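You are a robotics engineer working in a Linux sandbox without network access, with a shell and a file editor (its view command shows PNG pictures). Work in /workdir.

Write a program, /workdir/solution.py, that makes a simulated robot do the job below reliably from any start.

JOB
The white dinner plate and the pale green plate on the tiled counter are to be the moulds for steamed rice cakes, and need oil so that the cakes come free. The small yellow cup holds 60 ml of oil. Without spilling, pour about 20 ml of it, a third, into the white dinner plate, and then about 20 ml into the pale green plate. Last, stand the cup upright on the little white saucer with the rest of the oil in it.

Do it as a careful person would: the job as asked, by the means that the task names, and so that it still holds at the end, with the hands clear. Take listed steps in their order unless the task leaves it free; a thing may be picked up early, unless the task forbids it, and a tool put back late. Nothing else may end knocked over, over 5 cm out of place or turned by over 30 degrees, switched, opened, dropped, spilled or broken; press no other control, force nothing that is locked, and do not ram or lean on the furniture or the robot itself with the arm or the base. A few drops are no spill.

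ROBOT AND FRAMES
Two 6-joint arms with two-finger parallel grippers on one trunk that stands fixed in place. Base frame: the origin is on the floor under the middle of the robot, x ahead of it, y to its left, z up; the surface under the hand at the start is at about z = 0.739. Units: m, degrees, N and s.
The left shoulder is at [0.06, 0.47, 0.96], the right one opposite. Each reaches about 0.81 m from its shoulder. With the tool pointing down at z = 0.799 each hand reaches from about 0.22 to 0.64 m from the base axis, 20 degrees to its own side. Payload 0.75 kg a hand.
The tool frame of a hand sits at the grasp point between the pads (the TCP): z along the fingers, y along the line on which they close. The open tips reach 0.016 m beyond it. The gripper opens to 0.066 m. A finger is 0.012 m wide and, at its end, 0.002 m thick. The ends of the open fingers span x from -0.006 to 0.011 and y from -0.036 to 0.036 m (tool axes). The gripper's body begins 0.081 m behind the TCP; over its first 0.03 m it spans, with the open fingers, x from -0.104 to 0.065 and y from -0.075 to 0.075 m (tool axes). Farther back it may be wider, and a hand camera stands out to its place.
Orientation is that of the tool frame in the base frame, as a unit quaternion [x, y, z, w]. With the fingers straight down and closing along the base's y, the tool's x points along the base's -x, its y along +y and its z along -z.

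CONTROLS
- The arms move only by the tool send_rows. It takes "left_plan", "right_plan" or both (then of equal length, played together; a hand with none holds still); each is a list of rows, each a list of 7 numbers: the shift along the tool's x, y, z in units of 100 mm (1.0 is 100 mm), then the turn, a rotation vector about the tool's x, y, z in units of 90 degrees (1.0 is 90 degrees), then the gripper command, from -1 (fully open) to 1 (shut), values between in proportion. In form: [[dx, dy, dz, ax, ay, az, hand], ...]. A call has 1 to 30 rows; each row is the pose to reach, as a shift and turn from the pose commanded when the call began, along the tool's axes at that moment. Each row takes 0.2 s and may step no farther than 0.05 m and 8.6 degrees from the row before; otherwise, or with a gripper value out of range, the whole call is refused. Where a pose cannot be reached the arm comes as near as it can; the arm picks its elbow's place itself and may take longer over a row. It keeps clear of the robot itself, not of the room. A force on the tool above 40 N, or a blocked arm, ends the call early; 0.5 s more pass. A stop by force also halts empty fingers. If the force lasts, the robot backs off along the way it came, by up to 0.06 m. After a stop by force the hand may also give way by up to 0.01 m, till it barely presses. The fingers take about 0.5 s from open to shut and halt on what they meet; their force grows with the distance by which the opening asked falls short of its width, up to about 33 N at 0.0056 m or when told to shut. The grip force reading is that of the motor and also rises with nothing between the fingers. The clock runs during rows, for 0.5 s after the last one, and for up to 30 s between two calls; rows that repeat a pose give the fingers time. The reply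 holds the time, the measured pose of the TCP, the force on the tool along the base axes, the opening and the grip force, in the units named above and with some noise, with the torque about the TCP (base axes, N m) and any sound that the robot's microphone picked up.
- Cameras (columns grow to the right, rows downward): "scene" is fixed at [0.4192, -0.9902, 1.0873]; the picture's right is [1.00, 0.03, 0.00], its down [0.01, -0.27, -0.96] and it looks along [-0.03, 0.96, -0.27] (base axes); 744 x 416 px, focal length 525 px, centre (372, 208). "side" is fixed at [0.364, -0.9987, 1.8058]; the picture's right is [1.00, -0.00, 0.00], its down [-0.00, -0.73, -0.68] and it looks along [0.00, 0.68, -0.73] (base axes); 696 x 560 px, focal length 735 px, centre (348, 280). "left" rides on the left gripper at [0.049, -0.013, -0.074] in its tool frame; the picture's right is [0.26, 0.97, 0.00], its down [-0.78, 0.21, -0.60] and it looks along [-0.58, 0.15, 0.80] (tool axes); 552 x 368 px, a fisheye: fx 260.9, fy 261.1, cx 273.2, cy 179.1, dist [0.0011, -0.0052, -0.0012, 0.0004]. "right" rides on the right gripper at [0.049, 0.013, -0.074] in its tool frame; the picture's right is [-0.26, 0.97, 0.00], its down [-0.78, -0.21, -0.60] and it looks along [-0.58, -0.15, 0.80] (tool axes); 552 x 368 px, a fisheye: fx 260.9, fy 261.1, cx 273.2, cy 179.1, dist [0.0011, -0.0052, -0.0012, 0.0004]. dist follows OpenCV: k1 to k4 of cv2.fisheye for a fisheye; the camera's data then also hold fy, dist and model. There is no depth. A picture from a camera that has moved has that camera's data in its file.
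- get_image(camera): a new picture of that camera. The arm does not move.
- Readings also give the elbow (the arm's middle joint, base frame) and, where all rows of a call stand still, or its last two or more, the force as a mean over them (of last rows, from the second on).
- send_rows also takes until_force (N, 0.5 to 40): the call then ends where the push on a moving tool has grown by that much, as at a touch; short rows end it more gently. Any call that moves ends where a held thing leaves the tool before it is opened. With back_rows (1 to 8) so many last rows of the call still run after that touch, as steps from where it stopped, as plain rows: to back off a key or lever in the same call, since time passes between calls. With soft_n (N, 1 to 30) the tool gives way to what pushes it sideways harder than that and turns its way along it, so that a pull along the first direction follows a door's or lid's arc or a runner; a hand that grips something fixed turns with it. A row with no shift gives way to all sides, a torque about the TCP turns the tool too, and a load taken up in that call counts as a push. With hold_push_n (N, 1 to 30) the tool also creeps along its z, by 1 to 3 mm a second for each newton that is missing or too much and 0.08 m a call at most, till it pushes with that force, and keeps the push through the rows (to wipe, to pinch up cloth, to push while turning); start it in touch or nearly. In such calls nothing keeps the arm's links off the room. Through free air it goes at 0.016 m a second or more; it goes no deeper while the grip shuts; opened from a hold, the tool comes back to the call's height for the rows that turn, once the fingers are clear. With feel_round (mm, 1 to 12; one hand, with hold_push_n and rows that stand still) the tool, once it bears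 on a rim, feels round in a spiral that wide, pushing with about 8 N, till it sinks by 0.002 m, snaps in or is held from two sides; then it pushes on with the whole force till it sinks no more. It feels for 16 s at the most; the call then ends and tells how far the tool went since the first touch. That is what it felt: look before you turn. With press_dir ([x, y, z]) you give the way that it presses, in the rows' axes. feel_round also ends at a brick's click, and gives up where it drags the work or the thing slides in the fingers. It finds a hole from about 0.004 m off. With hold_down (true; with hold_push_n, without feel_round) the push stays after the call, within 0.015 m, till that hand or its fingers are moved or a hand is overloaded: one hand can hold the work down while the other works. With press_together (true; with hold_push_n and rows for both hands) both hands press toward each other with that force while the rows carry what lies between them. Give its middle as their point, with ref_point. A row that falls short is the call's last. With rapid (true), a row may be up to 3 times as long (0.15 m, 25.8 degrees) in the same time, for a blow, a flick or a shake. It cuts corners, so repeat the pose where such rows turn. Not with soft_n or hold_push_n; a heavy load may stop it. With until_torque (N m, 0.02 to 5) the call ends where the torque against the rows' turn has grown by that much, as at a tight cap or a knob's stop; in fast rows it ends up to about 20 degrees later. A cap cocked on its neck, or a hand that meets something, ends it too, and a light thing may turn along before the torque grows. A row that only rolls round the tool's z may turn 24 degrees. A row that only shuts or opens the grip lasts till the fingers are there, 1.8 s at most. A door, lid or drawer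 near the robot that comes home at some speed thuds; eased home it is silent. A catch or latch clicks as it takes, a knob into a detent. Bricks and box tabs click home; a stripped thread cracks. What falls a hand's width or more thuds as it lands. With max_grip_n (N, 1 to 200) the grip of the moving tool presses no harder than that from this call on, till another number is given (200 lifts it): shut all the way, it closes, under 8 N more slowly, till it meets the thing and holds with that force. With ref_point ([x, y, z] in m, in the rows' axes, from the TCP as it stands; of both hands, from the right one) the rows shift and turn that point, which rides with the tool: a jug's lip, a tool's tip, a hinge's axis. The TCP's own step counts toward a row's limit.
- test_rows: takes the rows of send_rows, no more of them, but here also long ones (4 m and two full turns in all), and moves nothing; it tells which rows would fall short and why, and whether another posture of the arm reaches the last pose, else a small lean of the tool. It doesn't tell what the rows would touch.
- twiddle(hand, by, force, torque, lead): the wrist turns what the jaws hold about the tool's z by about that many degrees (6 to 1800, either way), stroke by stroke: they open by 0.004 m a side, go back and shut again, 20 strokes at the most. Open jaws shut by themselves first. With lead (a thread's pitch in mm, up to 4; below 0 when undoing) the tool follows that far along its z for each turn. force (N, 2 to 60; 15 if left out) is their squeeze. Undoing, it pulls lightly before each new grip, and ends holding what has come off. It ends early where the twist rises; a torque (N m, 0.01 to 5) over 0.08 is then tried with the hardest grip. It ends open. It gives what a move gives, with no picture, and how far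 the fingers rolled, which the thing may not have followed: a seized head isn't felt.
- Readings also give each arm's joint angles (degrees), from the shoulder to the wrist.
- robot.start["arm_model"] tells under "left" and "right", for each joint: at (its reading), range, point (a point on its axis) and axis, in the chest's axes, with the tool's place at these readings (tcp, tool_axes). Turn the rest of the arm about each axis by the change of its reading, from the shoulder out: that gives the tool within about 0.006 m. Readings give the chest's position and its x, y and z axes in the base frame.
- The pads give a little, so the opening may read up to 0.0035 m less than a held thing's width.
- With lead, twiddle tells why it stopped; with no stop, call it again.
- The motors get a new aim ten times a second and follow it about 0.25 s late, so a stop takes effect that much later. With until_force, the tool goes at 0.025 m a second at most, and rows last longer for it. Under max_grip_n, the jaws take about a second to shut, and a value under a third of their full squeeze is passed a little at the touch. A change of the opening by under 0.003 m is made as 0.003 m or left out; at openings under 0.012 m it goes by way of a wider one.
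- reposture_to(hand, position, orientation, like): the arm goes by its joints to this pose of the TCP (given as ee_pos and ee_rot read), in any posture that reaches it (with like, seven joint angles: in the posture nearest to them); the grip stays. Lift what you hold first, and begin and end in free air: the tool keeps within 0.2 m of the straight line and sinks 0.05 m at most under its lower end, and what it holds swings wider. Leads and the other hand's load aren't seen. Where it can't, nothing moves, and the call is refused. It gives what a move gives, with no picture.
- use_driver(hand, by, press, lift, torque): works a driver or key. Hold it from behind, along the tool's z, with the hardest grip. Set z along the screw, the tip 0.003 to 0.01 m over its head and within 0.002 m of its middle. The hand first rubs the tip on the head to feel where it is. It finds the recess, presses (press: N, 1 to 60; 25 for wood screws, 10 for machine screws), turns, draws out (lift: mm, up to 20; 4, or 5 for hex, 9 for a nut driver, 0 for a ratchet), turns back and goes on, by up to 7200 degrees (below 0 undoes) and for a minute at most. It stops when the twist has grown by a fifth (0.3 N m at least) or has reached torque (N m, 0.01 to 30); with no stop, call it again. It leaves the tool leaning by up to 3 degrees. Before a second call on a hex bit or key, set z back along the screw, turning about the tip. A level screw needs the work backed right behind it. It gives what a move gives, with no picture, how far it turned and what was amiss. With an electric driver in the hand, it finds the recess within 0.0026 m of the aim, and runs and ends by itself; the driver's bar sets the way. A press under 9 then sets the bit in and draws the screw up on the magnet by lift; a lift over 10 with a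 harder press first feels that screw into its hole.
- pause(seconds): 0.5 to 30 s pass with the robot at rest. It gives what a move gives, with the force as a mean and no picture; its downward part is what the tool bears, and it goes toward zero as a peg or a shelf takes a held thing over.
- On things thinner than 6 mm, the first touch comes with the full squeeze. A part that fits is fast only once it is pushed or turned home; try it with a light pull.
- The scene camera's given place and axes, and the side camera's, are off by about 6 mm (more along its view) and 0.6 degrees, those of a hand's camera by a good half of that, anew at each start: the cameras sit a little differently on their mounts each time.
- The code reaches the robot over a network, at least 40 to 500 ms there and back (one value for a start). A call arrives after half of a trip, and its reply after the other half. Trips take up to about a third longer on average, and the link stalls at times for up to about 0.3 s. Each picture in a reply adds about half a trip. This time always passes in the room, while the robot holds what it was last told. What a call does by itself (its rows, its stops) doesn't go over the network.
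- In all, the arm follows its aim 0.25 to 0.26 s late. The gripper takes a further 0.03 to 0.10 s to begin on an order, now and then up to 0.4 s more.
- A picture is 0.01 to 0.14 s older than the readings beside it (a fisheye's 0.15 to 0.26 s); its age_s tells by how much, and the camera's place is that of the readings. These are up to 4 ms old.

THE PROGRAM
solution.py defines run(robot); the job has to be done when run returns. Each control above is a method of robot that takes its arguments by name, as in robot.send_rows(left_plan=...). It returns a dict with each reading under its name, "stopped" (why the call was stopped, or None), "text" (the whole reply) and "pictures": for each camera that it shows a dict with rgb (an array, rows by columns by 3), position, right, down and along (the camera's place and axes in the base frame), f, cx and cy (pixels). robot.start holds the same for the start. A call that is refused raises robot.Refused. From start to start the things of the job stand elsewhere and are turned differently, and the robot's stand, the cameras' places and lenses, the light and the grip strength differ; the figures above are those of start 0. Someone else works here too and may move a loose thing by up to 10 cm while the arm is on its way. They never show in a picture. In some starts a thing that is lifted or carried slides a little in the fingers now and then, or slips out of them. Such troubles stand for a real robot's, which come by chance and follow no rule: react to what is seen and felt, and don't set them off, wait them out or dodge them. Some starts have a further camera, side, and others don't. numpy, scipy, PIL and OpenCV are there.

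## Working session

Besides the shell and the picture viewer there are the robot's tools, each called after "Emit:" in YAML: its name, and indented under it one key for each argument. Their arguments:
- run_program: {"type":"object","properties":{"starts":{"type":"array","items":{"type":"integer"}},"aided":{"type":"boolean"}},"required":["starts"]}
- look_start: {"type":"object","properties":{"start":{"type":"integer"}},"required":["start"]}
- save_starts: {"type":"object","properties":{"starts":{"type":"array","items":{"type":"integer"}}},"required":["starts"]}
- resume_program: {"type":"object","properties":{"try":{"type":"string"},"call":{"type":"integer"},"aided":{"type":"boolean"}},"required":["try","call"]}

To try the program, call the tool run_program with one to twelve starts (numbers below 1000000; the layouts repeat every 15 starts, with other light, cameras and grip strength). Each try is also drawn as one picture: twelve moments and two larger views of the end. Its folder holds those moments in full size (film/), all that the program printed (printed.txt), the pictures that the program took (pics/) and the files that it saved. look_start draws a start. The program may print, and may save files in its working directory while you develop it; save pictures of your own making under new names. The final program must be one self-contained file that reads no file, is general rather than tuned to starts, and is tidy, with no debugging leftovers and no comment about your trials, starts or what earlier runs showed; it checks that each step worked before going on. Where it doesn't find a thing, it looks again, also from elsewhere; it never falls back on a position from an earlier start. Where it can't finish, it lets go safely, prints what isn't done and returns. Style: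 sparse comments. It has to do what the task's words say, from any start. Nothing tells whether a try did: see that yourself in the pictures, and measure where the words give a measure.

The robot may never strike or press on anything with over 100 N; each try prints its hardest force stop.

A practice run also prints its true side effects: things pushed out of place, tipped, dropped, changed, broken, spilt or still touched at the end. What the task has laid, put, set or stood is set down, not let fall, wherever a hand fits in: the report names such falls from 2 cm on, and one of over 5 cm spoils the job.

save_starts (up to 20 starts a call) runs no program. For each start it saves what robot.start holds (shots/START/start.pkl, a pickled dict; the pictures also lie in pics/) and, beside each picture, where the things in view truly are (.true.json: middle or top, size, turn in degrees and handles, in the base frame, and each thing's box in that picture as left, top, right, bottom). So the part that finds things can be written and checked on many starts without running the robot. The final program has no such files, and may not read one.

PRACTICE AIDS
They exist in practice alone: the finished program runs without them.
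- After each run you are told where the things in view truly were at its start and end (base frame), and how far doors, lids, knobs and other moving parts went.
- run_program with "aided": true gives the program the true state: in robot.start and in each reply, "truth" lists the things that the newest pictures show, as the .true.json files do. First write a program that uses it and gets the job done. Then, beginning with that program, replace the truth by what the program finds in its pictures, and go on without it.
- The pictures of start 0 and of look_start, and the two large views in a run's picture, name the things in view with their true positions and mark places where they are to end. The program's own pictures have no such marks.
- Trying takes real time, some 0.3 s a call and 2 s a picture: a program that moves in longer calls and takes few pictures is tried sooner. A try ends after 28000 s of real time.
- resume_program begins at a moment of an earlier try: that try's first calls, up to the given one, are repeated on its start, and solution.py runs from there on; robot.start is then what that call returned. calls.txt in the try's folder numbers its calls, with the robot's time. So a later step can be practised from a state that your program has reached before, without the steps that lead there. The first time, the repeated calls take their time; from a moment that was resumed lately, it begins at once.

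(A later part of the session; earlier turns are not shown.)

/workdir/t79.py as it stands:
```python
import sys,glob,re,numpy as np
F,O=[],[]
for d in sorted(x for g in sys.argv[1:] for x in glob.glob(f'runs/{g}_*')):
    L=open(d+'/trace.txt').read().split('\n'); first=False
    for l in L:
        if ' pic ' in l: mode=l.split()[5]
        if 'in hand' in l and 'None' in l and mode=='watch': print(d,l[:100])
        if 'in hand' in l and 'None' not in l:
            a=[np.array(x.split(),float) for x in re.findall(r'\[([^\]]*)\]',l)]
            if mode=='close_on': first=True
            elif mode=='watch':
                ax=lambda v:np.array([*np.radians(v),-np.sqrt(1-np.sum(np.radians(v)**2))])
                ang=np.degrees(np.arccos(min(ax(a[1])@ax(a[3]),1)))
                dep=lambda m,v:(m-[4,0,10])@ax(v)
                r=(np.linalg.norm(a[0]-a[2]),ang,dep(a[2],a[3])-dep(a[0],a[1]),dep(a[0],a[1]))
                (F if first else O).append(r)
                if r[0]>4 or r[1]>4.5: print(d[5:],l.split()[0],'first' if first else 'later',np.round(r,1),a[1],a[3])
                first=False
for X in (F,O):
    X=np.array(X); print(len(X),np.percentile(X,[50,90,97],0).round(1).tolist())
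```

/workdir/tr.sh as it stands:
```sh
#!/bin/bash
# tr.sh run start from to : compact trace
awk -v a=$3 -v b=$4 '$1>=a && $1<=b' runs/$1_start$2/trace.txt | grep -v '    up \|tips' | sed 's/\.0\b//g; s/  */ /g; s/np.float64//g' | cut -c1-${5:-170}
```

Emit:
run_program:
  starts: [15,18,23,25,26,31,62,63,94,97,116,120]
  aided: true

```text
start 15: the program ran to its end; ended at 332 s after 143 calls; force stops 0; side effects: none; picture: runs/032_start15/film.png
truly, at the start (base frame, m): small cup middle [0.337, -0.14, 0.767], turned 101.0 degrees; dinner plate middle [0.422, -0.357, 0.749], turned 127.0 degrees; cake plate middle [0.422, 0.204, 0.75], turned -81.0 degrees; dipping saucer middle [0.608, -0.127, 0.75], turned -36.0 degrees; plastic colander middle [0.666, 0.17, 0.774], turned -90.0 degrees; steel dipper middle [0.752, -0.188, 1.262], turned 0.0 degrees; bag of garlic middle [0.689, 0.272, 1.16], turned -90.0 degrees; hand towel middle [0.762, -0.281, 1.187], its own corners [[0.739, -0.235, 1.139], [0.756, -0.346, 1.051], [0.766, -0.278, 1.367], [0.781, -0.236, 1.13]], 19% lying open
truly, at the end (base frame, m): small cup middle [0.62, -0.127, 0.777], turned -14.0 degrees; dinner plate middle [0.422, -0.357, 0.749], turned 127.0 degrees; cake plate middle [0.422, 0.204, 0.75], turned -81.0 degrees; dipping saucer middle [0.611, -0.128, 0.75], turned -33.0 degrees; rice bowl middle [0.562, 0.425, 0.765], turned -60.0 degrees; bag of garlic middle [0.689, 0.272, 1.16], turned -90.0 degrees; infrared hob dial middle [0.41, 0.649, 0.769], turned to 0.0 degrees (shut 0.0, open 180.0); seasoning tub middle [0.62, 0.395, 1.331], turned -90.0 degrees; glass pot lid middle [0.695, 0.478, 0.843], turned -90.0 degrees; dish rag middle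 [0.692, -0.372, 0.763], its own corners [[0.717, -0.283, 0.742], [0.711, -0.419, 0.742], [0.731, -0.432, 0.844], [0.581, -0.3, 0.743]], 43% lying open; small steel pot middle [0.695, 0.478, 0.78], turned -55.0 degrees; plastic colander middle [0.666, 0.17, 0.774], turned -90.0 degrees; hand towel middle [0.762, -0.281, 1.187], its own corners [[0.739, -0.235, 1.139], [0.756, -0.346, 1.051], [0.766, -0.278, 1.367], [0.781, -0.236, 1.13]], 19% lying open; kitchen tap spout middle [0.686, -0.66, 0.976], turned to 0.0 degrees (shut -45.0, open 25.0); steel dipper middle [0.752, -0.188, 1.262], turned 0.0 degrees
truly, parts that move: kitchen tap spout turns from -45 (shut) to 25 (open) degrees: 0 at the start, 0 to 0 on the way, 0 at the end; infrared hob dial turns from 0 (shut) to 180 (open) degrees: 0 at the start, 0 to 0 on the way, 0 at the end; kitchen tap lever turns from 0 (shut) to 50 (open) degrees: 0 at the start, 0 to 0 on the way, 0 at the end
poured {'dinner plate': 19.8, 'green plate': 20.5} left 19.2 t 331.6 real 2008 []

start 18: the program ran to its end; ended at 430 s after 271 calls; force stops 0; side effects: none; picture: runs/032_start18/film.png
truly, at the start (base frame, m): small cup middle [0.398, 0.016, 0.767], turned -11.0 degrees; dinner plate middle [0.448, -0.342, 0.749], turned 66.0 degrees; cake plate middle [0.451, 0.213, 0.75], turned 9.0 degrees; dipping saucer middle [0.621, -0.14, 0.75], turned -78.0 degrees; dish rag middle [0.692, -0.372, 0.763], its own corners [[0.717, -0.283, 0.742], [0.711, -0.419, 0.742], [0.731, -0.432, 0.844], [0.581, -0.3, 0.743]], 43% lying open; steel dipper middle [0.752, -0.188, 1.262], turned 0.0 degrees; hand towel middle [0.762, -0.281, 1.187], its own corners [[0.739, -0.235, 1.139], [0.756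, -0.346, 1.051], [0.766, -0.278, 1.367], [0.781, -0.236, 1.13]], 19% lying open; plastic colander middle [0.666, 0.17, 0.774], turned -90.0 degrees; bag of garlic middle [0.689, 0.272, 1.16], turned -90.0 degrees; round serving tray middle [0.77, -0.577, 0.99], turned -90.0 degrees; kitchen tap spout middle [0.686, -0.66, 0.976], turned to 0.0 degrees (shut -45.0, open 25.0)
truly, at the end (base frame, m): small cup middle [0.633, -0.143, 0.776], turned -25.0 degrees; dinner plate middle [0.448, -0.342, 0.749], turned 66.0 degrees; cake plate middle [0.451, 0.213, 0.75], turned 9.0 degrees; dipping saucer middle [0.624, -0.139, 0.75], turned -75.0 degrees; rice bowl middle [0.562, 0.425, 0.765], turned -60.0 degrees; bag of garlic middle [0.689, 0.272, 1.16], turned -90.0 degrees; infrared hob dial middle [0.41, 0.649, 0.769], turned to 0.0 degrees (shut 0.0, open 180.0); seasoning tub middle [0.62, 0.395, 1.331], turned -90.0 degrees; glass pot lid middle [0.695, 0.478, 0.843], turned -90.0 degrees; dish rag middle [0.692, -0.372, 0.763], its own corners [[0.717, -0.283, 0.742], [0.711, -0.419, 0.742], [0.731, -0.432, 0.844], [0.581, -0.3, 0.743]], 43% lying open; small steel pot middle [0.695, 0.478, 0.78], turned -55.0 degrees; plastic colander middle [0.666, 0.17, 0.774], turned -90.0 degrees; hand towel middle [0.762, -0.281, 1.187], its own corners [[0.739, -0.235, 1.139], [0.756, -0.346, 1.051], [0.766, -0.278, 1.367], [0.781, -0.236, 1.13]], 19% lying open; kitchen tap spout middle [0.686, -0.66, 0.976], turned to 0.0 degrees (shut -45.0, open 25.0); steel dipper middle [0.752, -0.188, 1.262], turned 0.0 degrees
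truly, parts that move: kitchen tap spout turns from -45 (shut) to 25 (open) degrees: 0 at the start, 0 to 0 on the way, 0 at the end; infrared hob dial turns from 0 (shut) to 180 (open) degrees: 0 at the start, 0 to 0 on the way, 0 at the end; kitchen tap lever turns from 0 (shut) to 50 (open) degrees: 0 at the start, 0 to 0 on the way, 0 at the end
poured {'dinner plate': 21.2, 'green plate': 19.2} left 19.5 t 429.9 real 2387 ["EXC close_on Upset('the cup slid down in the fingers')", "EXC close_on Upset('the cup slid down in the fingers')", "EXC come_over Upset('the cup slid down in the fingers')", "EXC come_over Upset('the cup slid down in the fingers')"]

start 23: the program ran to its end; ended at 279 s after 138 calls; force stops 0; side effects: none; picture: runs/032_start23/film.png
truly, at the start (base frame, m): small cup middle [0.409, -0.042, 0.767], turned 118.0 degrees; dinner plate middle [0.423, -0.271, 0.749], turned 59.0 degrees; cake plate middle [0.367, 0.127, 0.75], turned 83.0 degrees; dipping saucer middle [0.58, -0.016, 0.75], turned -153.0 degrees; plastic colander middle [0.666, 0.27, 0.774], turned -90.0 degrees
truly, at the end (base frame, m): small cup middle [0.592, -0.016, 0.776], turned -12.0 degrees; dinner plate middle [0.423, -0.271, 0.749], turned 59.0 degrees; cake plate middle [0.367, 0.127, 0.75], turned 82.0 degrees; dipping saucer middle [0.582, -0.016, 0.75], turned -152.0 degrees; rice bowl middle [0.562, 0.525, 0.765], turned -60.0 degrees; kitchen tap spout middle [0.686, -0.56, 0.976], turned to 0.0 degrees (shut -45.0, open 25.0); plastic colander middle [0.666, 0.27, 0.774], turned -90.0 degrees; round serving tray middle [0.77, -0.477, 0.99], turned -90.0 degrees; kitchen tap lever middle [0.679, -0.527, 0.788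], turned to 0.0 degrees (shut 0.0, open 50.0); dish rag middle [0.692, -0.271, 0.763], its own corners [[0.717, -0.183, 0.742], [0.711, -0.319, 0.742], [0.732, -0.331, 0.844], [0.581, -0.2, 0.743]], 43% lying open; glass pot lid middle [0.695, 0.578, 0.843], turned -90.0 degrees; hand towel middle [0.766, 0.185, 1.158], its own corners [[0.751, 0.25, 1.059], [0.764, 0.118, 1.107], [0.775, 0.128, 1.069], [0.785, 0.246, 1.107]], 17% lying open
truly, parts that move: kitchen tap spout turns from -45 (shut) to 25 (open) degrees: 0 at the start, 0 to 0 on the way, 0 at the end; kitchen tap lever turns from 0 (shut) to 50 (open) degrees: 0 at the start, 0 to 0 on the way, 0 at the end
poured {'dinner plate': 20.7, 'green plate': 19.8} left 19.5 t 278.9 real 1672 []

start 25: the program ran to its end; ended at 403 s after 216 calls; force stops 0; side effects: none; picture: runs/032_start25/film.png
truly, at the start (base frame, m): small cup middle [0.418, 0.035, 0.767], turned -17.0 degrees; dinner plate middle [0.407, -0.204, 0.749], turned -26.0 degrees; cake plate middle [0.418, 0.261, 0.75], turned 167.0 degrees; dipping saucer middle [0.587, 0.091, 0.75], turned 84.0 degrees; bag of garlic middle [0.689, 0.422, 1.16], turned -90.0 degrees; hand towel middle [0.766, 0.235, 1.158], its own corners [[0.751, 0.3, 1.059], [0.764, 0.168, 1.107], [0.775, 0.178, 1.069], [0.785, 0.296, 1.107]], 17% lying open; plastic colander middle [0.666, 0.32, 0.774], turned -90.0 degrees
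truly, at the end (base frame, m): small cup middle [0.6, 0.091, 0.777], turned 22.0 degrees; dinner plate middle [0.407, -0.204, 0.749], turned -26.0 degrees; cake plate middle [0.418, 0.261, 0.75], turned 167.0 degrees; dipping saucer middle [0.589, 0.092, 0.75], turned 83.0 degrees; bag of garlic middle [0.689, 0.422, 1.16], turned -90.0 degrees; kitchen tap spout middle [0.686, -0.51, 0.976], turned to 0.0 degrees (shut -45.0, open 25.0); plastic colander middle [0.666, 0.32, 0.774], turned -90.0 degrees; rice bowl middle [0.562, 0.575, 0.765], turned -60.0 degrees; kitchen tap lever middle [0.679, -0.477, 0.788], turned to 0.0 degrees (shut 0.0, open 50.0); round serving tray middle [0.77, -0.427, 0.99], turned -90.0 degrees; seasoning tub middle [0.62, 0.545, 1.331], turned -90.0 degrees; hand towel middle [0.766, 0.235, 1.158], its own corners [[0.751, 0.3, 1.059], [0.764, 0.168, 1.107], [0.775, 0.178, 1.069], [0.785, 0.296, 1.107]], 17% lying open; dish rag middle [0.692, -0.221, 0.763], its own corners [[0.717, -0.133, 0.742], [0.711, -0.269, 0.742], [0.732, -0.281, 0.844], [0.581, -0.15, 0.743]], 43% lying open
truly, parts that move: kitchen tap spout turns from -45 (shut) to 25 (open) degrees: 0 at the start, 0 to 0 on the way, 0 at the end; kitchen tap lever turns from 0 (shut) to 50 (open) degrees: 0 at the start, 0 to 0 on the way, 0 at the end
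poured {'dinner plate': 19.1, 'green plate': 20.2} left 20.5 t 403.1 real 2367 ["EXC close_on Upset('the cup slid down in the fingers')", "EXC come_over Upset('the cup slid down in the fingers')", "EXC come_over Upset('the cup slid down in the fingers')"]

start 26: the program ran to its end; ended at 310 s after 178 calls; force stops 0; side effects: none; picture: runs/032_start26/film.png
truly, at the start (base frame, m): small cup middle [0.446, -0.022, 0.767], turned -98.0 degrees; dinner plate middle [0.421, -0.263, 0.749], turned 77.0 degrees; cake plate middle [0.393, 0.226, 0.75], turned 143.0 degrees; dipping saucer middle [0.612, -0.154, 0.75], turned 91.0 degrees; bag of garlic middle [0.689, 0.322, 1.16], turned -90.0 degrees; steel dipper middle [0.752, -0.138, 1.262], turned 0.0 degrees; plastic colander middle [0.666, 0.22, 0.774], turned -90.0 degrees; hand towel middle [0.766, 0.135, 1.158], its own corners [[0.751, 0.199, 1.059], [0.764, 0.067, 1.107], [0.775, 0.078, 1.069], [0.785, 0.195, 1.107]], 17% lying open
truly, at the end (base frame, m): small cup middle [0.625, -0.155, 0.777], turned -22.0 degrees; dinner plate middle [0.421, -0.263, 0.749], turned 77.0 degrees; cake plate middle [0.393, 0.226, 0.75], turned 143.0 degrees; dipping saucer middle [0.615, -0.154, 0.75], turned 91.0 degrees; bag of garlic middle [0.689, 0.322, 1.16], turned -90.0 degrees; rice bowl middle [0.562, 0.475, 0.765], turned -60.0 degrees; kitchen tap spout middle [0.686, -0.61, 0.976], turned to 0.0 degrees (shut -45.0, open 25.0); dish rag middle [0.692, -0.322, 0.763], its own corners [[0.717, -0.233, 0.742], [0.711, -0.369, 0.742], [0.731, -0.382, 0.844], [0.581, -0.25, 0.743]], 43% lying open; plastic colander middle [0.666, 0.22, 0.774], turned -90.0 degrees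; glass pot lid middle [0.695, 0.528, 0.843], turned -90.0 degrees; infrared hob dial middle [0.41, 0.699, 0.769], turned to 0.0 degrees (shut 0.0, open 180.0); round serving tray middle [0.77, -0.527, 0.99], turned -90.0 degrees; hand towel middle [0.762, -0.231, 1.187], its own corners [[0.739, -0.185, 1.139], [0.756, -0.296, 1.051], [0.766, -0.228, 1.367], [0.781, -0.186, 1.13]], 19% lying open; kitchen tap lever middle [0.679, -0.577, 0.788], turned to 0.0 degrees (shut 0.0, open 50.0); small steel pot middle [0.695, 0.528, 0.78], turned -55.0 degrees; steel dipper middle [0.752, -0.138, 1.262], turned 0.0 degrees
truly, parts that move: kitchen tap spout turns from -45 (shut) to 25 (open) degrees: 0 at the start, 0 to 0 on the way, 0 at the end; kitchen tap lever turns from 0 (shut) to 50 (open) degrees: 0 at the start, 0 to 0 on the way, 0 at the end; infrared hob dial turns from 0 (shut) to 180 (open) degrees: 0 at the start, 0 to 0 on the way, 0 at the end
poured {'dinner plate': 20.7, 'green plate': 19.2} left 17.5 t 309.8 real 2164 ["EXC come_over Upset('the cup slid down in the fingers')"]

start 31: the program ran to its end; ended at 217 s after 127 calls; force stops 0; side effects: none; picture: runs/032_start31/film.png
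truly, at the start (base frame, m): small cup middle [0.367, -0.011, 0.767], turned 139.0 degrees; dinner plate middle [0.442, -0.218, 0.749], turned 14.0 degrees; cake plate middle [0.423, 0.245, 0.75], turned -64.0 degrees; dipping saucer middle [0.507, 0.002, 0.75], turned -48.0 degrees; bag of garlic middle [0.689, 0.372, 1.16], turned -90.0 degrees; plastic colander middle [0.666, 0.27, 0.774], turned -90.0 degrees; hand towel middle [0.766, 0.185, 1.158], its own corners [[0.751, 0.249, 1.059], [0.764, 0.117, 1.107], [0.775, 0.128, 1.069], [0.785, 0.245, 1.107]], 17% lying open
truly, at the end (base frame, m): small cup middle [0.52, 0.005, 0.775], turned -4.0 degrees; dinner plate middle [0.442, -0.218, 0.749], turned 14.0 degrees; cake plate middle [0.423, 0.245, 0.75], turned -64.0 degrees; dipping saucer middle [0.511, 0.004, 0.75], turned -46.0 degrees; bag of garlic middle [0.689, 0.372, 1.16], turned -90.0 degrees; rice bowl middle [0.562, 0.525, 0.765], turned -60.0 degrees; kitchen tap spout middle [0.686, -0.56, 0.976], turned to 0.0 degrees (shut -45.0, open 25.0); plastic colander middle [0.666, 0.27, 0.774], turned -90.0 degrees; round serving tray middle [0.77, -0.477, 0.99], turned -90.0 degrees; dish rag middle [0.692, -0.272, 0.763], its own corners [[0.717, -0.183, 0.742], [0.711, -0.319, 0.742], [0.731, -0.332, 0.844], [0.581, -0.2, 0.743]], 43% lying open; kitchen tap lever middle [0.679, -0.527, 0.788], turned to 0.0 degrees (shut 0.0, open 50.0); glass pot lid middle [0.695, 0.578, 0.843], turned -90.0 degrees; hand towel middle [0.766, 0.185, 1.158], its own corners [[0.751, 0.249, 1.059], [0.764, 0.117, 1.107], [0.775, 0.128, 1.069], [0.785, 0.245, 1.107]], 17% lying open
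truly, parts that move: kitchen tap spout turns from -45 (shut) to 25 (open) degrees: 0 at the start, 0 to 0 on the way, 0 at the end; kitchen tap lever turns from 0 (shut) to 50 (open) degrees: 0 at the start, 0 to 0 on the way, 0 at the end
poured {'dinner plate': 18.8, 'green plate': 20.0} left 20.0 t 217.2 real 1420 []

start 62: the program ran to its end; ended at 370 s after 220 calls; force stops 0; side effects: none; picture: runs/032_start62/film.png
truly, at the start (base frame, m): small cup middle [0.353, 0.077, 0.767], turned 161.0 degrees; dinner plate middle [0.409, -0.139, 0.749], turned -173.0 degrees; cake plate middle [0.393, 0.28, 0.75], turned -117.0 degrees; dipping saucer middle [0.613, 0.052, 0.75], turned 10.0 degrees
truly, at the end (base frame, m): small cup middle [0.617, 0.038, 0.775], turned -81.0 degrees; dinner plate middle [0.411, -0.142, 0.749], turned -173.0 degrees; cake plate middle [0.393, 0.28, 0.75], turned -117.0 degrees; dipping saucer middle [0.616, 0.048, 0.75], turned 9.0 degrees; bag of garlic middle [0.689, 0.422, 1.16], turned -90.0 degrees; kitchen tap spout middle [0.686, -0.51, 0.976], turned to 0.0 degrees (shut -45.0, open 25.0); plastic colander middle [0.666, 0.32, 0.774], turned -90.0 degrees; rice bowl middle [0.562, 0.575, 0.765], turned -60.0 degrees; kitchen tap lever middle [0.679, -0.477, 0.788], turned to 0.0 degrees (shut 0.0, open 50.0); round serving tray middle [0.77, -0.427, 0.99], turned -90.0 degrees; hand towel middle [0.766, 0.235, 1.158], its own corners [[0.751, 0.3, 1.059], [0.764, 0.168, 1.107], [0.775, 0.178, 1.069], [0.785, 0.296, 1.107]], 17% lying open; dish rag middle [0.692, -0.221, 0.763], its own corners [[0.717, -0.133, 0.742], [0.711, -0.269, 0.742], [0.732, -0.281, 0.844], [0.581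, -0.15, 0.743]], 43% lying open
truly, parts that move: kitchen tap spout turns from -45 (shut) to 25 (open) degrees: 0 at the start, 0 to 0 on the way, 0 at the end; kitchen tap lever turns from 0 (shut) to 50 (open) degrees: 0 at the start, 0 to 0 on the way, 0 at the end
poured {'dinner plate': 20.1, 'green plate': 19.8} left 19.1 t 370.1 real 2108 ["EXC close_on Upset('the cup slid down in the fingers')", "EXC come_over Upset('the cup slid down in the fingers')"]

start 63: the program ran to its end; ended at 416 s after 245 calls; force stops 0; side effects: none; picture: runs/032_start63/film.png
truly, at the start (base frame, m): small cup middle [0.398, 0.016, 0.767], turned -11.0 degrees; dinner plate middle [0.448, -0.342, 0.749], turned 66.0 degrees; cake plate middle [0.451, 0.213, 0.75], turned 9.0 degrees; dipping saucer middle [0.621, -0.14, 0.75], turned -78.0 degrees; bag of garlic middle [0.689, 0.272, 1.16], turned -90.0 degrees; plastic colander middle [0.666, 0.17, 0.774], turned -90.0 degrees; steel dipper middle [0.752, -0.188, 1.262], turned 0.0 degrees
truly, at the end (base frame, m): small cup middle [0.632, -0.144, 0.776], turned -24.0 degrees; dinner plate middle [0.448, -0.342, 0.749], turned 66.0 degrees; cake plate middle [0.451, 0.213, 0.75], turned 9.0 degrees; dipping saucer middle [0.623, -0.141, 0.75], turned -76.0 degrees; rice bowl middle [0.562, 0.425, 0.765], turned -60.0 degrees; bag of garlic middle [0.689, 0.272, 1.16], turned -90.0 degrees; seasoning tub middle [0.62, 0.395, 1.331], turned -90.0 degrees; infrared hob dial middle [0.41, 0.649, 0.769], turned to 0.0 degrees (shut 0.0, open 180.0); glass pot lid middle [0.695, 0.478, 0.843], turned -90.0 degrees; dish rag middle [0.692, -0.371, 0.763], its own corners [[0.717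, -0.283, 0.742], [0.711, -0.419, 0.742], [0.732, -0.431, 0.844], [0.581, -0.3, 0.743]], 43% lying open; small steel pot middle [0.695, 0.478, 0.78], turned -55.0 degrees; plastic colander middle [0.666, 0.17, 0.774], turned -90.0 degrees; kitchen tap spout middle [0.686, -0.66, 0.976], turned to 0.0 degrees (shut -45.0, open 25.0); hand towel middle [0.762, -0.281, 1.187], its own corners [[0.739, -0.235, 1.139], [0.756, -0.346, 1.051], [0.766, -0.278, 1.367], [0.782, -0.236, 1.13]], 19% lying open; steel dipper middle [0.752, -0.188, 1.262], turned 0.0 degrees
truly, parts that move: kitchen tap spout turns from -45 (shut) to 25 (open) degrees: 0 at the start, 0 to 0 on the way, 0 at the end; infrared hob dial turns from 0 (shut) to 180 (open) degrees: 0 at the start, 0 to 0 on the way, 0 at the end; kitchen tap lever turns from 0 (shut) to 50 (open) degrees: 0 at the start, 0 to 0 on the way, 0 at the end
poured {'dinner plate': 19.2, 'green plate': 19.2} left 20.2 t 415.4 real 2263 ["EXC close_on Upset('the cup slid down in the fingers')", "EXC come_over Upset('the cup slid down in the fingers')", "EXC close_on Upset('the cup slid down in the fingers')", "EXC come_over Upset('the cup slid down in the fingers')"]

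start 94: the program ran to its end; ended at 347 s after 167 calls; force stops 0; side effects: none; picture: runs/032_start94/film.png
truly, at the start (base frame, m): small cup middle [0.368, 0.082, 0.767], turned 162.0 degrees; dinner plate middle [0.408, -0.206, 0.749], turned -171.0 degrees; cake plate middle [0.418, 0.266, 0.75], turned 27.0 degrees; dipping saucer middle [0.515, 0.011, 0.75], turned 16.0 degrees; bag of garlic middle [0.689, 0.372, 1.16], turned -90.0 degrees; steel dipper middle [0.752, -0.088, 1.262], turned 0.0 degrees; plastic colander middle [0.666, 0.27, 0.774], turned -90.0 degrees
truly, at the end (base frame, m): small cup middle [0.527, 0.011, 0.775], turned 12.0 degrees; dinner plate middle [0.408, -0.206, 0.749], turned -171.0 degrees; cake plate middle [0.418, 0.266, 0.75], turned 27.0 degrees; dipping saucer middle [0.518, 0.01, 0.75], turned 13.0 degrees; bag of garlic middle [0.689, 0.372, 1.16], turned -90.0 degrees; rice bowl middle [0.562, 0.525, 0.765], turned -60.0 degrees; kitchen tap spout middle [0.686, -0.56, 0.976], turned to 0.0 degrees (shut -45.0, open 25.0); plastic colander middle [0.666, 0.27, 0.774], turned -90.0 degrees; round serving tray middle [0.77, -0.477, 0.99], turned -90.0 degrees; kitchen tap lever middle [0.679, -0.527, 0.788], turned to 0.0 degrees (shut 0.0, open 50.0); dish rag middle [0.692, -0.272, 0.763], its own corners [[0.717, -0.183, 0.742], [0.711, -0.319, 0.742], [0.731, -0.332, 0.844], [0.581, -0.2, 0.743]], 43% lying open; glass pot lid middle [0.695, 0.578, 0.843], turned -90.0 degrees; hand towel middle [0.766, 0.185, 1.158], its own corners [[0.751, 0.249, 1.059], [0.764, 0.117, 1.107], [0.775, 0.128, 1.069], [0.785, 0.245, 1.107]], 17% lying open
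truly, parts that move: kitchen tap spout turns from -45 (shut) to 25 (open) degrees: 0 at the start, 0 to 0 on the way, 0 at the end; kitchen tap lever turns from 0 (shut) to 50 (open) degrees: 0 at the start, 0 to 0 on the way, 0 at the end
poured {'dinner plate': 21.0, 'green plate': 20.7} left 18.3 t 346.4 real 2054 []

start 97: the program ran to its end; ended at 230 s after 132 calls; force stops 0; side effects: none; picture: runs/032_start97/film.png
truly, at the start (base frame, m): small cup middle [0.418, -0.025, 0.767], turned 64.0 degrees; dinner plate middle [0.436, -0.226, 0.749], turned 153.0 degrees; cake plate middle [0.435, 0.277, 0.75], turned -160.0 degrees; dipping saucer middle [0.538, 0.0, 0.75], turned -36.0 degrees
truly, at the end (base frame, m): small cup middle [0.539, 0.012, 0.775], turned 92.0 degrees; dinner plate middle [0.436, -0.226, 0.749], turned 153.0 degrees; cake plate middle [0.435, 0.277, 0.75], turned -160.0 degrees; dipping saucer middle [0.539, 0.002, 0.75], turned -38.0 degrees; bag of garlic middle [0.689, 0.372, 1.16], turned -90.0 degrees; rice bowl middle [0.562, 0.525, 0.765], turned -60.0 degrees; kitchen tap spout middle [0.686, -0.56, 0.976], turned to 0.0 degrees (shut -45.0, open 25.0); plastic colander middle [0.666, 0.27, 0.774], turned -90.0 degrees; kitchen tap lever middle [0.679, -0.527, 0.788], turned to 0.0 degrees (shut 0.0, open 50.0); round serving tray middle [0.77, -0.477, 0.99], turned -90.0 degrees; dish rag middle [0.692, -0.272, 0.763], its own corners [[0.717, -0.183, 0.742], [0.711, -0.319, 0.742], [0.731, -0.332, 0.844], [0.581, -0.2, 0.743]], 43% lying open; glass pot lid middle [0.695, 0.578, 0.843], turned -90.0 degrees
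truly, parts that move: kitchen tap spout turns from -45 (shut) to 25 (open) degrees: 0 at the start, 0 to 0 on the way, 0 at the end; kitchen tap lever turns from 0 (shut) to 50 (open) degrees: 0 at the start, 0 to 0 on the way, 0 at the end
poured {'dinner plate': 19.3, 'green plate': 20.5} left 18.8 t 230.2 real 1482 []

start 116: the program ran to its end; ended at 236 s after 135 calls; force stops 0; side effects: none; picture: runs/032_start116/film.png
truly, at the start (base frame, m): small cup middle [0.446, -0.021, 0.767], turned -98.0 degrees; dinner plate middle [0.421, -0.263, 0.749], turned 77.0 degrees; cake plate middle [0.393, 0.226, 0.75], turned 143.0 degrees; dipping saucer middle [0.612, -0.154, 0.75], turned 91.0 degrees; plastic colander middle [0.666, 0.22, 0.774], turned -90.0 degrees; bag of garlic middle [0.689, 0.322, 1.16], turned -90.0 degrees; steel dipper middle [0.752, -0.138, 1.262], turned 0.0 degrees
truly, at the end (base frame, m): small cup middle [0.624, -0.155, 0.777], turned -23.0 degrees; dinner plate middle [0.421, -0.263, 0.749], turned 77.0 degrees; cake plate middle [0.393, 0.226, 0.75], turned 143.0 degrees; dipping saucer middle [0.615, -0.154, 0.75], turned 93.0 degrees; bag of garlic middle [0.689, 0.322, 1.16], turned -90.0 degrees; rice bowl middle [0.562, 0.475, 0.765], turned -60.0 degrees; kitchen tap spout middle [0.686, -0.61, 0.976], turned to 0.0 degrees (shut -45.0, open 25.0); dish rag middle [0.692, -0.321, 0.763], its own corners [[0.717, -0.233, 0.742], [0.711, -0.369, 0.742], [0.732, -0.381, 0.844], [0.581, -0.25, 0.743]], 43% lying open; plastic colander middle [0.666, 0.22, 0.774], turned -90.0 degrees; glass pot lid middle [0.695, 0.528, 0.843], turned -90.0 degrees; round serving tray middle [0.77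, -0.527, 0.99], turned -90.0 degrees; infrared hob dial middle [0.41, 0.699, 0.769], turned to 0.0 degrees (shut 0.0, open 180.0); kitchen tap lever middle [0.679, -0.577, 0.788], turned to 0.0 degrees (shut 0.0, open 50.0); hand towel middle [0.762, -0.231, 1.187], its own corners [[0.739, -0.185, 1.139], [0.756, -0.296, 1.051], [0.766, -0.228, 1.367], [0.782, -0.186, 1.13]], 19% lying open; small steel pot middle [0.695, 0.528, 0.78], turned -55.0 degrees
truly, parts that move: infrared hob dial turns from 0 (shut) to 180 (open) degrees: 0 at the start, 0 to 0 on the way, 0 at the end; kitchen tap spout turns from -45 (shut) to 25 (open) degrees: 0 at the start, 0 to 0 on the way, 0 at the end; kitchen tap lever turns from 0 (shut) to 50 (open) degrees: 0 at the start, 0 to 0 on the way, 0 at the end
poured {'dinner plate': 21.0, 'green plate': 19.3} left 19.2 t 236.1 real 1554 []

start 120: the program ran to its end; ended at 236 s after 135 calls; force stops 0; side effects: none; picture: runs/032_start120/film.png
truly, at the start (base frame, m): small cup middle [0.337, -0.14, 0.767], turned 101.0 degrees; dinner plate middle [0.422, -0.357, 0.749], turned 127.0 degrees; cake plate middle [0.422, 0.204, 0.75], turned -81.0 degrees; dipping saucer middle [0.608, -0.127, 0.75], turned -36.0 degrees; hand towel middle [0.762, -0.281, 1.187], its own corners [[0.739, -0.235, 1.139], [0.756, -0.346, 1.051], [0.766, -0.278, 1.367], [0.781, -0.236, 1.13]], 19% lying open; steel dipper middle [0.752, -0.188, 1.262], turned 0.0 degrees; dish rag middle [0.692, -0.372, 0.763], its own corners [[0.717, -0.283, 0.742], [0.711, -0.419, 0.742], [0.731, -0.432, 0.844], [0.581, -0.3, 0.743]], 43% lying open; kitchen tap spout middle [0.686, -0.66, 0.976], turned to 0.0 degrees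 (shut -45.0, open 25.0); round serving tray middle [0.77, -0.577, 0.99], turned -90.0 degrees; bag of garlic middle [0.689, 0.272, 1.16], turned -90.0 degrees; plastic colander middle [0.666, 0.17, 0.774], turned -90.0 degrees; kitchen tap lever middle [0.679, -0.627, 0.788], turned to 0.0 degrees (shut 0.0, open 50.0); hand towel middle [0.766, 0.085, 1.158], its own corners [[0.751, 0.149, 1.059], [0.764, 0.017, 1.107], [0.775, 0.028, 1.069], [0.785, 0.145, 1.107]], 17% lying open
truly, at the end (base frame, m): small cup middle [0.619, -0.125, 0.776], turned -4.0 degrees; dinner plate middle [0.422, -0.357, 0.749], turned 127.0 degrees; cake plate middle [0.422, 0.204, 0.75], turned -81.0 degrees; dipping saucer middle [0.609, -0.127, 0.75], turned -36.0 degrees; rice bowl middle [0.562, 0.425, 0.765], turned -60.0 degrees; bag of garlic middle [0.689, 0.272, 1.16], turned -90.0 degrees; infrared hob dial middle [0.41, 0.649, 0.769], turned to 0.0 degrees (shut 0.0, open 180.0); seasoning tub middle [0.62, 0.395, 1.331], turned -90.0 degrees; glass pot lid middle [0.695, 0.478, 0.843], turned -90.0 degrees; dish rag middle [0.692, -0.372, 0.763], its own corners [[0.717, -0.283, 0.742], [0.711, -0.419, 0.742], [0.731, -0.432, 0.844], [0.581, -0.3, 0.743]], 43% lying open; small steel pot middle [0.695, 0.478, 0.78], turned -55.0 degrees; plastic colander middle [0.666, 0.17, 0.774], turned -90.0 degrees; hand towel middle [0.762, -0.281, 1.187], its own corners [[0.739, -0.235, 1.139], [0.756, -0.346, 1.051], [0.766, -0.278, 1.367], [0.781, -0.236, 1.13]], 19% lying open; kitchen tap spout middle [0.686, -0.66, 0.976], turned to 0.0 degrees (shut -45.0, open 25.0); steel dipper middle [0.752, -0.188, 1.262], turned 0.0 degrees
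truly, parts that move: kitchen tap spout turns from -45 (shut) to 25 (open) degrees: 0 at the start, 0 to 0 on the way, 0 at the end; kitchen tap lever turns from 0 (shut) to 50 (open) degrees: 0 at the start, 0 to 0 on the way, 0 at the end; infrared hob dial turns from 0 (shut) to 180 (open) degrees: 0 at the start, 0 to 0 on the way, 0 at the end
poured {'dinner plate': 20.4, 'green plate': 19.0} left 20.0 t 236.4 real 1710 []
```

```bash
cd /workdir && for s in 18 25 26 62 63; do echo == $s; grep -h "STOCK\|EXC\|REST\|TIP" runs/032_start$s/trace.txt | sed 's/np.float64//g; s/  */ /g; s/the cup slid down in the fingers/slid/; s/dinner plate/d/; s/green plate/g/' | cut -c1-80 | tr '\n' ';'; echo; done; python3 t79.py 032 | cut -c1-110; python3 t75.py 032
```

```text
== 18
 29 45.0 REST; 40 60.5 EXC close_on Upset('slid'); 54 78.0 REST; 65 93.5 EXC close_on Upset('slid'); 81 110.7 STOCK oil 58.9 {'d': 0.0, 'g': 0.0}; 85 118.0 REST; 98 139.4 EXC come_over Upset('slid');113 156.8 STOCK oil 58.7 {'d': 0.0, 'g': 0.0};121 170.5 TIP right facing -40 tilt 45.8 oil 58.7 err 1.5;128 192.1 STOCK oil 40.6 {'d': 18.1, 'g': 0.0};130 194.1 TIP right facing -40 tilt 45.8 oil 40.6 err 1.5;137 214.2 STOCK oil 37.5 {'d': 21.2, 'g': 0.0};173 269.9 STOCK oil 38.5 {'d': 21.2, 'g': 0.0};177 275.8 REST;190 296.6 EXC come_over Upset('slid');206 316.7 STOCK oil 38.8 {'d': 21.2, 'g': 0.0};212 326.3 TIP left facing 70 tilt 62.7 oil 38.8 err 1.5;219 348.6 STOCK oil 19.5 {'d': 21.2, 'g': 19.2};
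== 25
 19 32.3 STOCK oil 58.8 {'d': 0.0, 'g': 0.0}; 28 50.2 TIP right facing -80 tilt 45.6 oil 58.8 err 1.5; 35 73.0 STOCK oil 39.8 {'d': 19.1, 'g': 0.0}; 69 130.6 STOCK oil 40.7 {'d': 19.1, 'g': 0.0}; 78 148.4 TIP left facing 80 tilt 61.0 oil 40.7 err 1.5; 85 172.6 STOCK oil 20.5 {'d': 19.1, 'g': 20.2};114 226.4 REST;125 245.8 EXC close_on Upset('slid');143 275.9 REST;156 302.2 EXC come_over Upset('slid');172 325.0 REST;185 352.3 EXC come_over Upset('slid');
== 26
 19 27.6 STOCK oil 59.0 {'d': 0.0, 'g': 0.0}; 21 31.0 REST; 36 59.3 EXC come_over Upset('slid'); 51 74.5 STOCK oil 56.9 {'d': 0.0, 'g': 0.0}; 59 88.2 TIP right facing -80 tilt 47.5 oil 56.9 err 1.5; 66 109.5 STOCK oil 36.2 {'d': 20.7, 'g': 0.0};101 163.4 STOCK oil 36.6 {'d': 20.7, 'g': 0.0};108 175.4 TIP left facing 10 tilt 64.7 oil 36.6 err 1.5;115 198.2 STOCK oil 21.5 {'d': 20.7, 'g': 15.2};117 200.3 TIP left facing 10 tilt 64.7 oil 21.5 err 1.5;125 224.2 STOCK oil 17.5 {'d': 20.7, 'g': 19.2};
== 62
 16 27.8 REST; 29 48.5 EXC close_on Upset('slid'); 77 128.1 STOCK oil 58.6 {'d': 0.0, 'g': 0.0}; 81 135.4 REST; 95 156.2 EXC come_over Upset('slid');111 176.4 STOCK oil 58.8 {'d': 0.0, 'g': 0.0};116 184.6 TIP right facing -60 tilt 45.6 oil 58.8 err 1.5;123 205.9 STOCK oil 38.7 {'d': 20.1, 'g': 0.0};154 251.8 STOCK oil 38.9 {'d': 20.1, 'g': 0.0};162 265.3 TIP left facing 20 tilt 62.5 oil 38.9 err 1.5;169 287.6 STOCK oil 19.1 {'d': 20.1, 'g': 19.8};
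== 63
 16 29.1 REST; 29 52.5 EXC close_on Upset('slid'); 44 69.3 STOCK oil 58.9 {'d': 0.0, 'g': 0.0}; 55 90.0 TIP right facing -70 tilt 45.6 oil 58.9 err 1.5; 62 112.0 STOCK oil 39.6 {'d': 19.2, 'g': 0.0};100 177.2 STOCK oil 39.1 {'d': 19.2, 'g': 0.0};102 181.0 REST;113 198.8 EXC come_over Upset('slid');127 217.8 REST;138 236.4 EXC close_on Upset('slid');153 253.5 STOCK oil 39.4 {'d': 19.2, 'g': 0.0};159 264.8 TIP left facing 10 tilt 62.2 oil 39.4 err 1.5;166 288.0 STOCK oil 20.2 {'d': 19.2, 'g': 19.2};200 343.5 REST;211 362.8 EXC come_over Upset('slid');
032_start116 29 later [ 3.   6.  -0.7 31.3] [-2.1  0.3] [-8.1  0.3]
032_start15 45 later [ 5.8  1.5 -5.7 34.3] [2. 0.] [0.6 0.6]
032_start18 29 first [23.8  3.2 24.2  1.7] [-12.   -1.2] [-9.3  0.4]
032_start18 54 first [23.5  2.  23.5  3.2] [-9.4 -1.7] [-8.8  0.2]
032_start18 85 later [29.3  1.5 29.3 -1.1] [-12.4  -1.5] [-11.8  -0.1]
032_start18 177 later [24.9  4.5 24.6  6. ] [5.  1.2] [ 0.7 -0.2]
032_start25 34 later [ 4.9  3.8 -3.4 31.4] [-16.2   0.1] [-12.5  -0. ]
032_start25 78 later [ 2.1  4.5 -0.6 29.4] [ 4.9 -0.1] [ 0.4 -0.2]
032_start25 114 first [17.9  7.2 18.1  8.1] [-33.1  -2.7] [-27.3  -0.7]
032_start25 143 later [26.1 10.6 26.1 -2.9] [-35.7   1.8] [-27.1  -0.5]
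032_start25 172 later [25.  14.4 25.  -2.5] [-38.6   1.3] [-27.   -0.7]
032_start25 203 later [ 5.5  6.5 -2.1 25.8] [-32.5   0.3] [-27.   0.]
032_start26 21 later [27.1 15.7 24.4  7.9] [ 7.7 -4.3] [-7.2  0.5]
032_start26 123 later [ 5.5  8.1 -5.1 37.5] [11.6 -0.1] [3.6 0.5]
032_start62 16 first [21.8  5.2 21.8  8.9] [5.3 0.2] [0.1 0.5]
032_start62 81 later [21.4  2.3 21.4  5.7] [ 5.9 -1.9] [6.3 0.4]
032_start63 16 first [17.9  2.  17.7 10.9] [-8.3 -1.7] [-8.2  0.3]
032_start63 102 later [21.4  9.4 20.5  9.8] [ 9.5 -2. ] [0.5 0.5]
032_start63 127 first [20.9  9.1 18.1 13.4] [7.  5.3] [-0.2 -0.2]
032_start63 200 later [24.4 25.3 19.2  4.5] [-45.9  -3.5] [-27.1  -0.4]
032_start63 233 later [ 2.2  4.7 -0.1 24. ] [-31.   -0.7] [-27.   -0.3]
032_start94 55 later [ 2.   4.5 -0.6 30.6] [ 5. -0.] [0.5 0.2]
032_start94 104 later [ 4.2  1.   4.2 24.9] [ 1.2 -0.3] [ 0.2 -0. ]
032_start97 119 later [ 5.   5.9 -2.1 24.5] [-35.4   0.4] [-30.6   0.4]
52 [[0.5, 0.5, -0.0, 28.1], [16.4, 3.1, 16.0, 30.6], [22.6, 6.1, 22.6, 31.2]]
191 [[0.1, 0.1, 0.0, 29.2], [2.1, 3.8, 0.1, 32.2], [22.3, 6.9, 20.8, 33.8]]
31 lean,n,depth err grip,lifted,off,lift err [2.  1.  1.3 1.5 1.7 2. ] [4.4 0.  1.1 1.3 1.3 1.9] [-6.   1.  -1.6 -1.5 -0.4 -1.6] [12.   1.   3.5  5.2  4.2  6.2]
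15 lean,n,depth err grip,lifted,off,lift err [28.3  1.  -0.9 -0.8  1.4  1. ] [5.6 0.  0.6 0.8 1.1 1.5] [20.   1.  -1.9 -2.2 -0.8 -1.9] [40.   1.   0.3  0.9  3.5  3.7]
```

```bash
cd /workdir && ./tr.sh 032 26 12 53 150; cat mm.py | head -20
```

```text
 16 27.6 move right n=6 to [449 -1 798] err [0.5 1.7 1.2] [0.2 -0.2 -0.1] q [52 19 31 -4 69 17] lead [-0.1 2.7 0.6 0 -0.1 0] w 0.0484
 17 27.6 pic 6 right watch ([0.446, -0.02, 0.791], -97, 0)
 17 27.6 in hand ('[2.4 0.3 -22.3]', '[-7.2 0.4]') guess [2 -0 -20.5] [-7.7 0]
 18 27.6 pic 7 right watch ([0.447, -0.02, 0.791], -97, 0)
 18 27.6 in hand ('[2.4 0.3 -22.3]', '[-7.2 0.4]') guess [2.4 0.3 -22.3] [-7.2 0.4]
 18 27.6 level 59
 19 27.6 pic 8 right watch ([0.447, -0.02, 0.791], -97, 0)
 19 27.6 in hand ('[2.4 0.3 -22.3]', '[-7.2 0.5]') guess [2.4 0.3 -22.3] [-7.2 0.4]
 19 27.6 level 59
 19 27.6 STOCK oil 59 {'dinner plate': 0, 'green plate': 0}
 20 31 move right n=6 to [445 -38 800] err [2 4.3 4.6] [0.8 -0.7 0.1] q [49 28 48 -2 60 4] lead [-0.1 2.3 0.9 0.3 -0.5 -0.1] w 0.0502
 21 31 pic 9 right watch ([0.451, -0.051, 0.767], -84, 19)
 21 31 in hand ('[11.8 -0.2 3.1]', '[7.7 -4.3]') guess [2.4 0.3 -22.3] [-7.2 0.5]
 21 31 REST
 22 33.3 move right n=2 to [447 -33 805] err [-0.1 -0.2 0.3] [0 -0 -0] q [49 28 48 -2 60 4] lead [-0.1 2.2 0.8 0.3 -0.5 -0.1] w 0.0502
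 23 34.9 move right n=5 to [447 -33 801] err [0.1 1 3.9] [0.4 -0.1 -0.1] q [49 28 48 -2 59 4] lead [-0.1 -0.3 0.7 0.1 -0.6 -0.1] w 0.0502
 24 36.9 move right n=7 to [447 -33 797] err [3 2.4 7.7] [0.9 -0.9 0.1] q [49 28 48 -2 58 4] lead [-0 -0.6 0.7 -0.1 -0.1 -0.1] w 0.0502
 25 39.3 move right n=9 to [447 -33 793] err [2.6 1.8 11.6] [0.5 -0.8 0] q [49 28 48 -3 59 5] lead [-0 -0.9 1 0.1 -0.5 -0.2] w 0.0502
 26 41.9 move right n=10 to [447 -33 789] err [4.7 4.5 15.3] [1.5 -1.2 -0] q [49 28 48 -2 58 4] lead [0 -1.1 1 0.2 -0.5 -0.1] w 0.0502
 27 44.7 move right n=11 to [447 -33 785] err [4 4.7 14.1] [1.4 -1.1 0.1] q [49 28 48 -2 57 4] lead [0.1 -1 1 0 -0.4 0.1] w 0.0502
 28 47.5 move right n=11 to [447 -33 781] err [4.2 5 16.6] [1.6 -1.4 0.2] q [49 28 49 -2 57 4] lead [0.1 -1.5 0.6 -0.1 -0.1 0.3] w 0.0499
 29 50.5 move right n=12 to [447 -33 777] err [4.3 5.1 19.9] [1.5 -1.3 -0.2] q [49 28 48 -2 57 5] lead [0.1 -1.6 1 -0 -0.3 -0] w 0.0499
 32 52.6 pic 10 right rest ([0.449, -0.052, 0.767], -86, 1)
 32 52.6 in hand ('[10.4 0.1 -0.8]', '[-8.8 0.6]') guess [11.8 -0.2 3.1] [7.7 -4.3]
 33 54.7 move right n=4 to [453 -26 796] err [-0.4 -0.4 1.5] [0 -0.1 -0.1] q [49 27 48 -2 57 5] lead [0 -0.2 -0.3 -0.1 0.1 -0] w 0.0502
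 33 54.7 put cup [445 -34 797]
 36 59.3 move right n=7 to [442 -38 884] err [0.8 -0.7 -2.6] [-0.3 0.3 -0] q [49 37 49 -2 66 5] lead [0.2 1.9 0.4 0.1 -0.4 -0] w 0.0661
 36 59.3 EXC come_over Upset('the cup slid down in the fingers')
 37 60.5 PLAN grasp dinner plate right lean 8 facing -137 handle -87
 38 61.7 move right n=3 to [426 -52 877] err [-0.7 1 -2.8] [0 0.2 -0.1] q [50 39 54 -2 65 5] lead [0.1 2 0.6 0 -0.1 0.1] w 0.0661
 39 61.7 pic 11 right pick_up ([0.451, -0.05, 0.767], -86, 0)
 39 61.7 cup seen [445 -33 797] [445 -33 796] raw err [-5 -2 3] err [-5 -2 1] map [-5 -2] sd 2.6 dq [-0.8 -0.5 -0.5 1.7 1.6 1]
 39 61.7 cup True handle -84
 40 63.4 move right n=4 to [441 -36 829] err [-0.8 1.6 4.6] [0.5 -0.4 0] q [50 32 49 -2 63 2] lead [-0.2 -0.6 -0.4 0.3 -0.2 -0.2] w 0.0661
 41 63.4 pic 12 right pick_up ([0.451, -0.05, 0.767], -86, 0)
 41 63.4 cup seen [446 -32 794] [446 -32 794] raw err [-4 -1 -1] err [-3 -1 -1] map [-4 -1] sd 1.6 dq [-0.8 -0.5 -0.5 1.7 1.6 1]
 41 63.4 cup True handle -84
 41 63.4 CLOSE ON [446 -32 794]
 42 65.6 move right n=7 to [447 -31 783] err [-0.1 1.5 2.2] [0.3 0 0.1] q [50 25 46 -2 60 2] lead [-0 -0.3 0 -0 -0.5 -0.1] w 0.0661
 44 67.1 pic 13 right close_on ([0.451, -0.05, 0.767], -86, 0)
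 44 67.1 in hand ('[3.5 -1.4 -10]', '[-7.8 0.5]') guess [1.9 -1 -8.7] [-8.3 0.3]
 48 74.5 move right n=6 to [450 -29 802] err [2.2 3.1 5.4] [0.6 -0.7 0] q [50 27 44 -2 61 2] lead [-0.1 2.5 0.3 0.1 0 -0.1] w 0.049
 49 74.5 pic 14 right watch ([0.453, -0.047, 0.794], -86, 1)
 49 74.5 in hand ('[4 0.4 -15.8]', '[-7.9 0.6]') guess [4.2 -0 -15.7] [-8.3 0.3]
 50 74.5 pic 15 right watch ([0.453, -0.047, 0.794], -86, 1)
 50 74.5 in hand ('[4 0.4 -15.8]', '[-7.9 0.6]') guess [4 0.4 -15.8] [-7.9 0.6]
 50 74.5 level 56.9
 51 74.5 pic 16 right watch ([0.453, -0.047, 0.794], -86, 1)
 51 74.5 in hand ('[4 0.4 -15.8]', '[-7.9 0.6]') guess [4 0.4 -15.8] [-7.9 0.6]
 51 74.5 level 56.9
 51 74.5 STOCK oil 56.9 {'dinner plate': 0, 'green plate': 0}
 52 77.4 move right n=6 to [447 -60 807] err [-0.6 1.6 1.2] [0.3 -0 0.1] q [47 33 57 0 56 -10] lead [-0.1 2.4 0.6 0.1 -0.4 -0.1] w 0.049
 53 79.2 move right n=6 to [443 -95 807] err [-0.7 0.8 0.9] [0.2 0 -0.3] q [44 38 66 2 52 -21] lead [-0.1 2.2 0.5 0 -0.3 -0.4] w 0.049
import sys, glob, os
from PIL import Image, ImageDraw
# mm.py cols scale RUN:n,n,n RUN:n,n
cols, sc = int(sys.argv[1]), float(sys.argv[2]); ims = []
for a in sys.argv[3:]:
    r, ns = a.split(':')
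    for n in ns.split(','):
        f = [x for x in sorted(glob.glob(f'/workdir/runs/{r}/pics/*.png')) if '/000_' not in x][int(n):][:1]
        if not f: continue
        im = Image.open(f[0]).convert('RGB').resize((int(552 * sc), int(368 * sc)), Image.LANCZOS)
        ImageDraw.Draw(im).text((3, 3), f'{r[4:]} {os.path.basename(f[0])[:-4]}', fill=(255, 0, 255)); ims.append(im)
w, h = ims[0].size; M = Image.new('RGB', (w * cols, h * -(-len(ims) // cols)))
for i, im in enumerate(ims): M.paste(im, (i % cols * w, i // cols * h))
M.save('/workdir/v/m.png')
```

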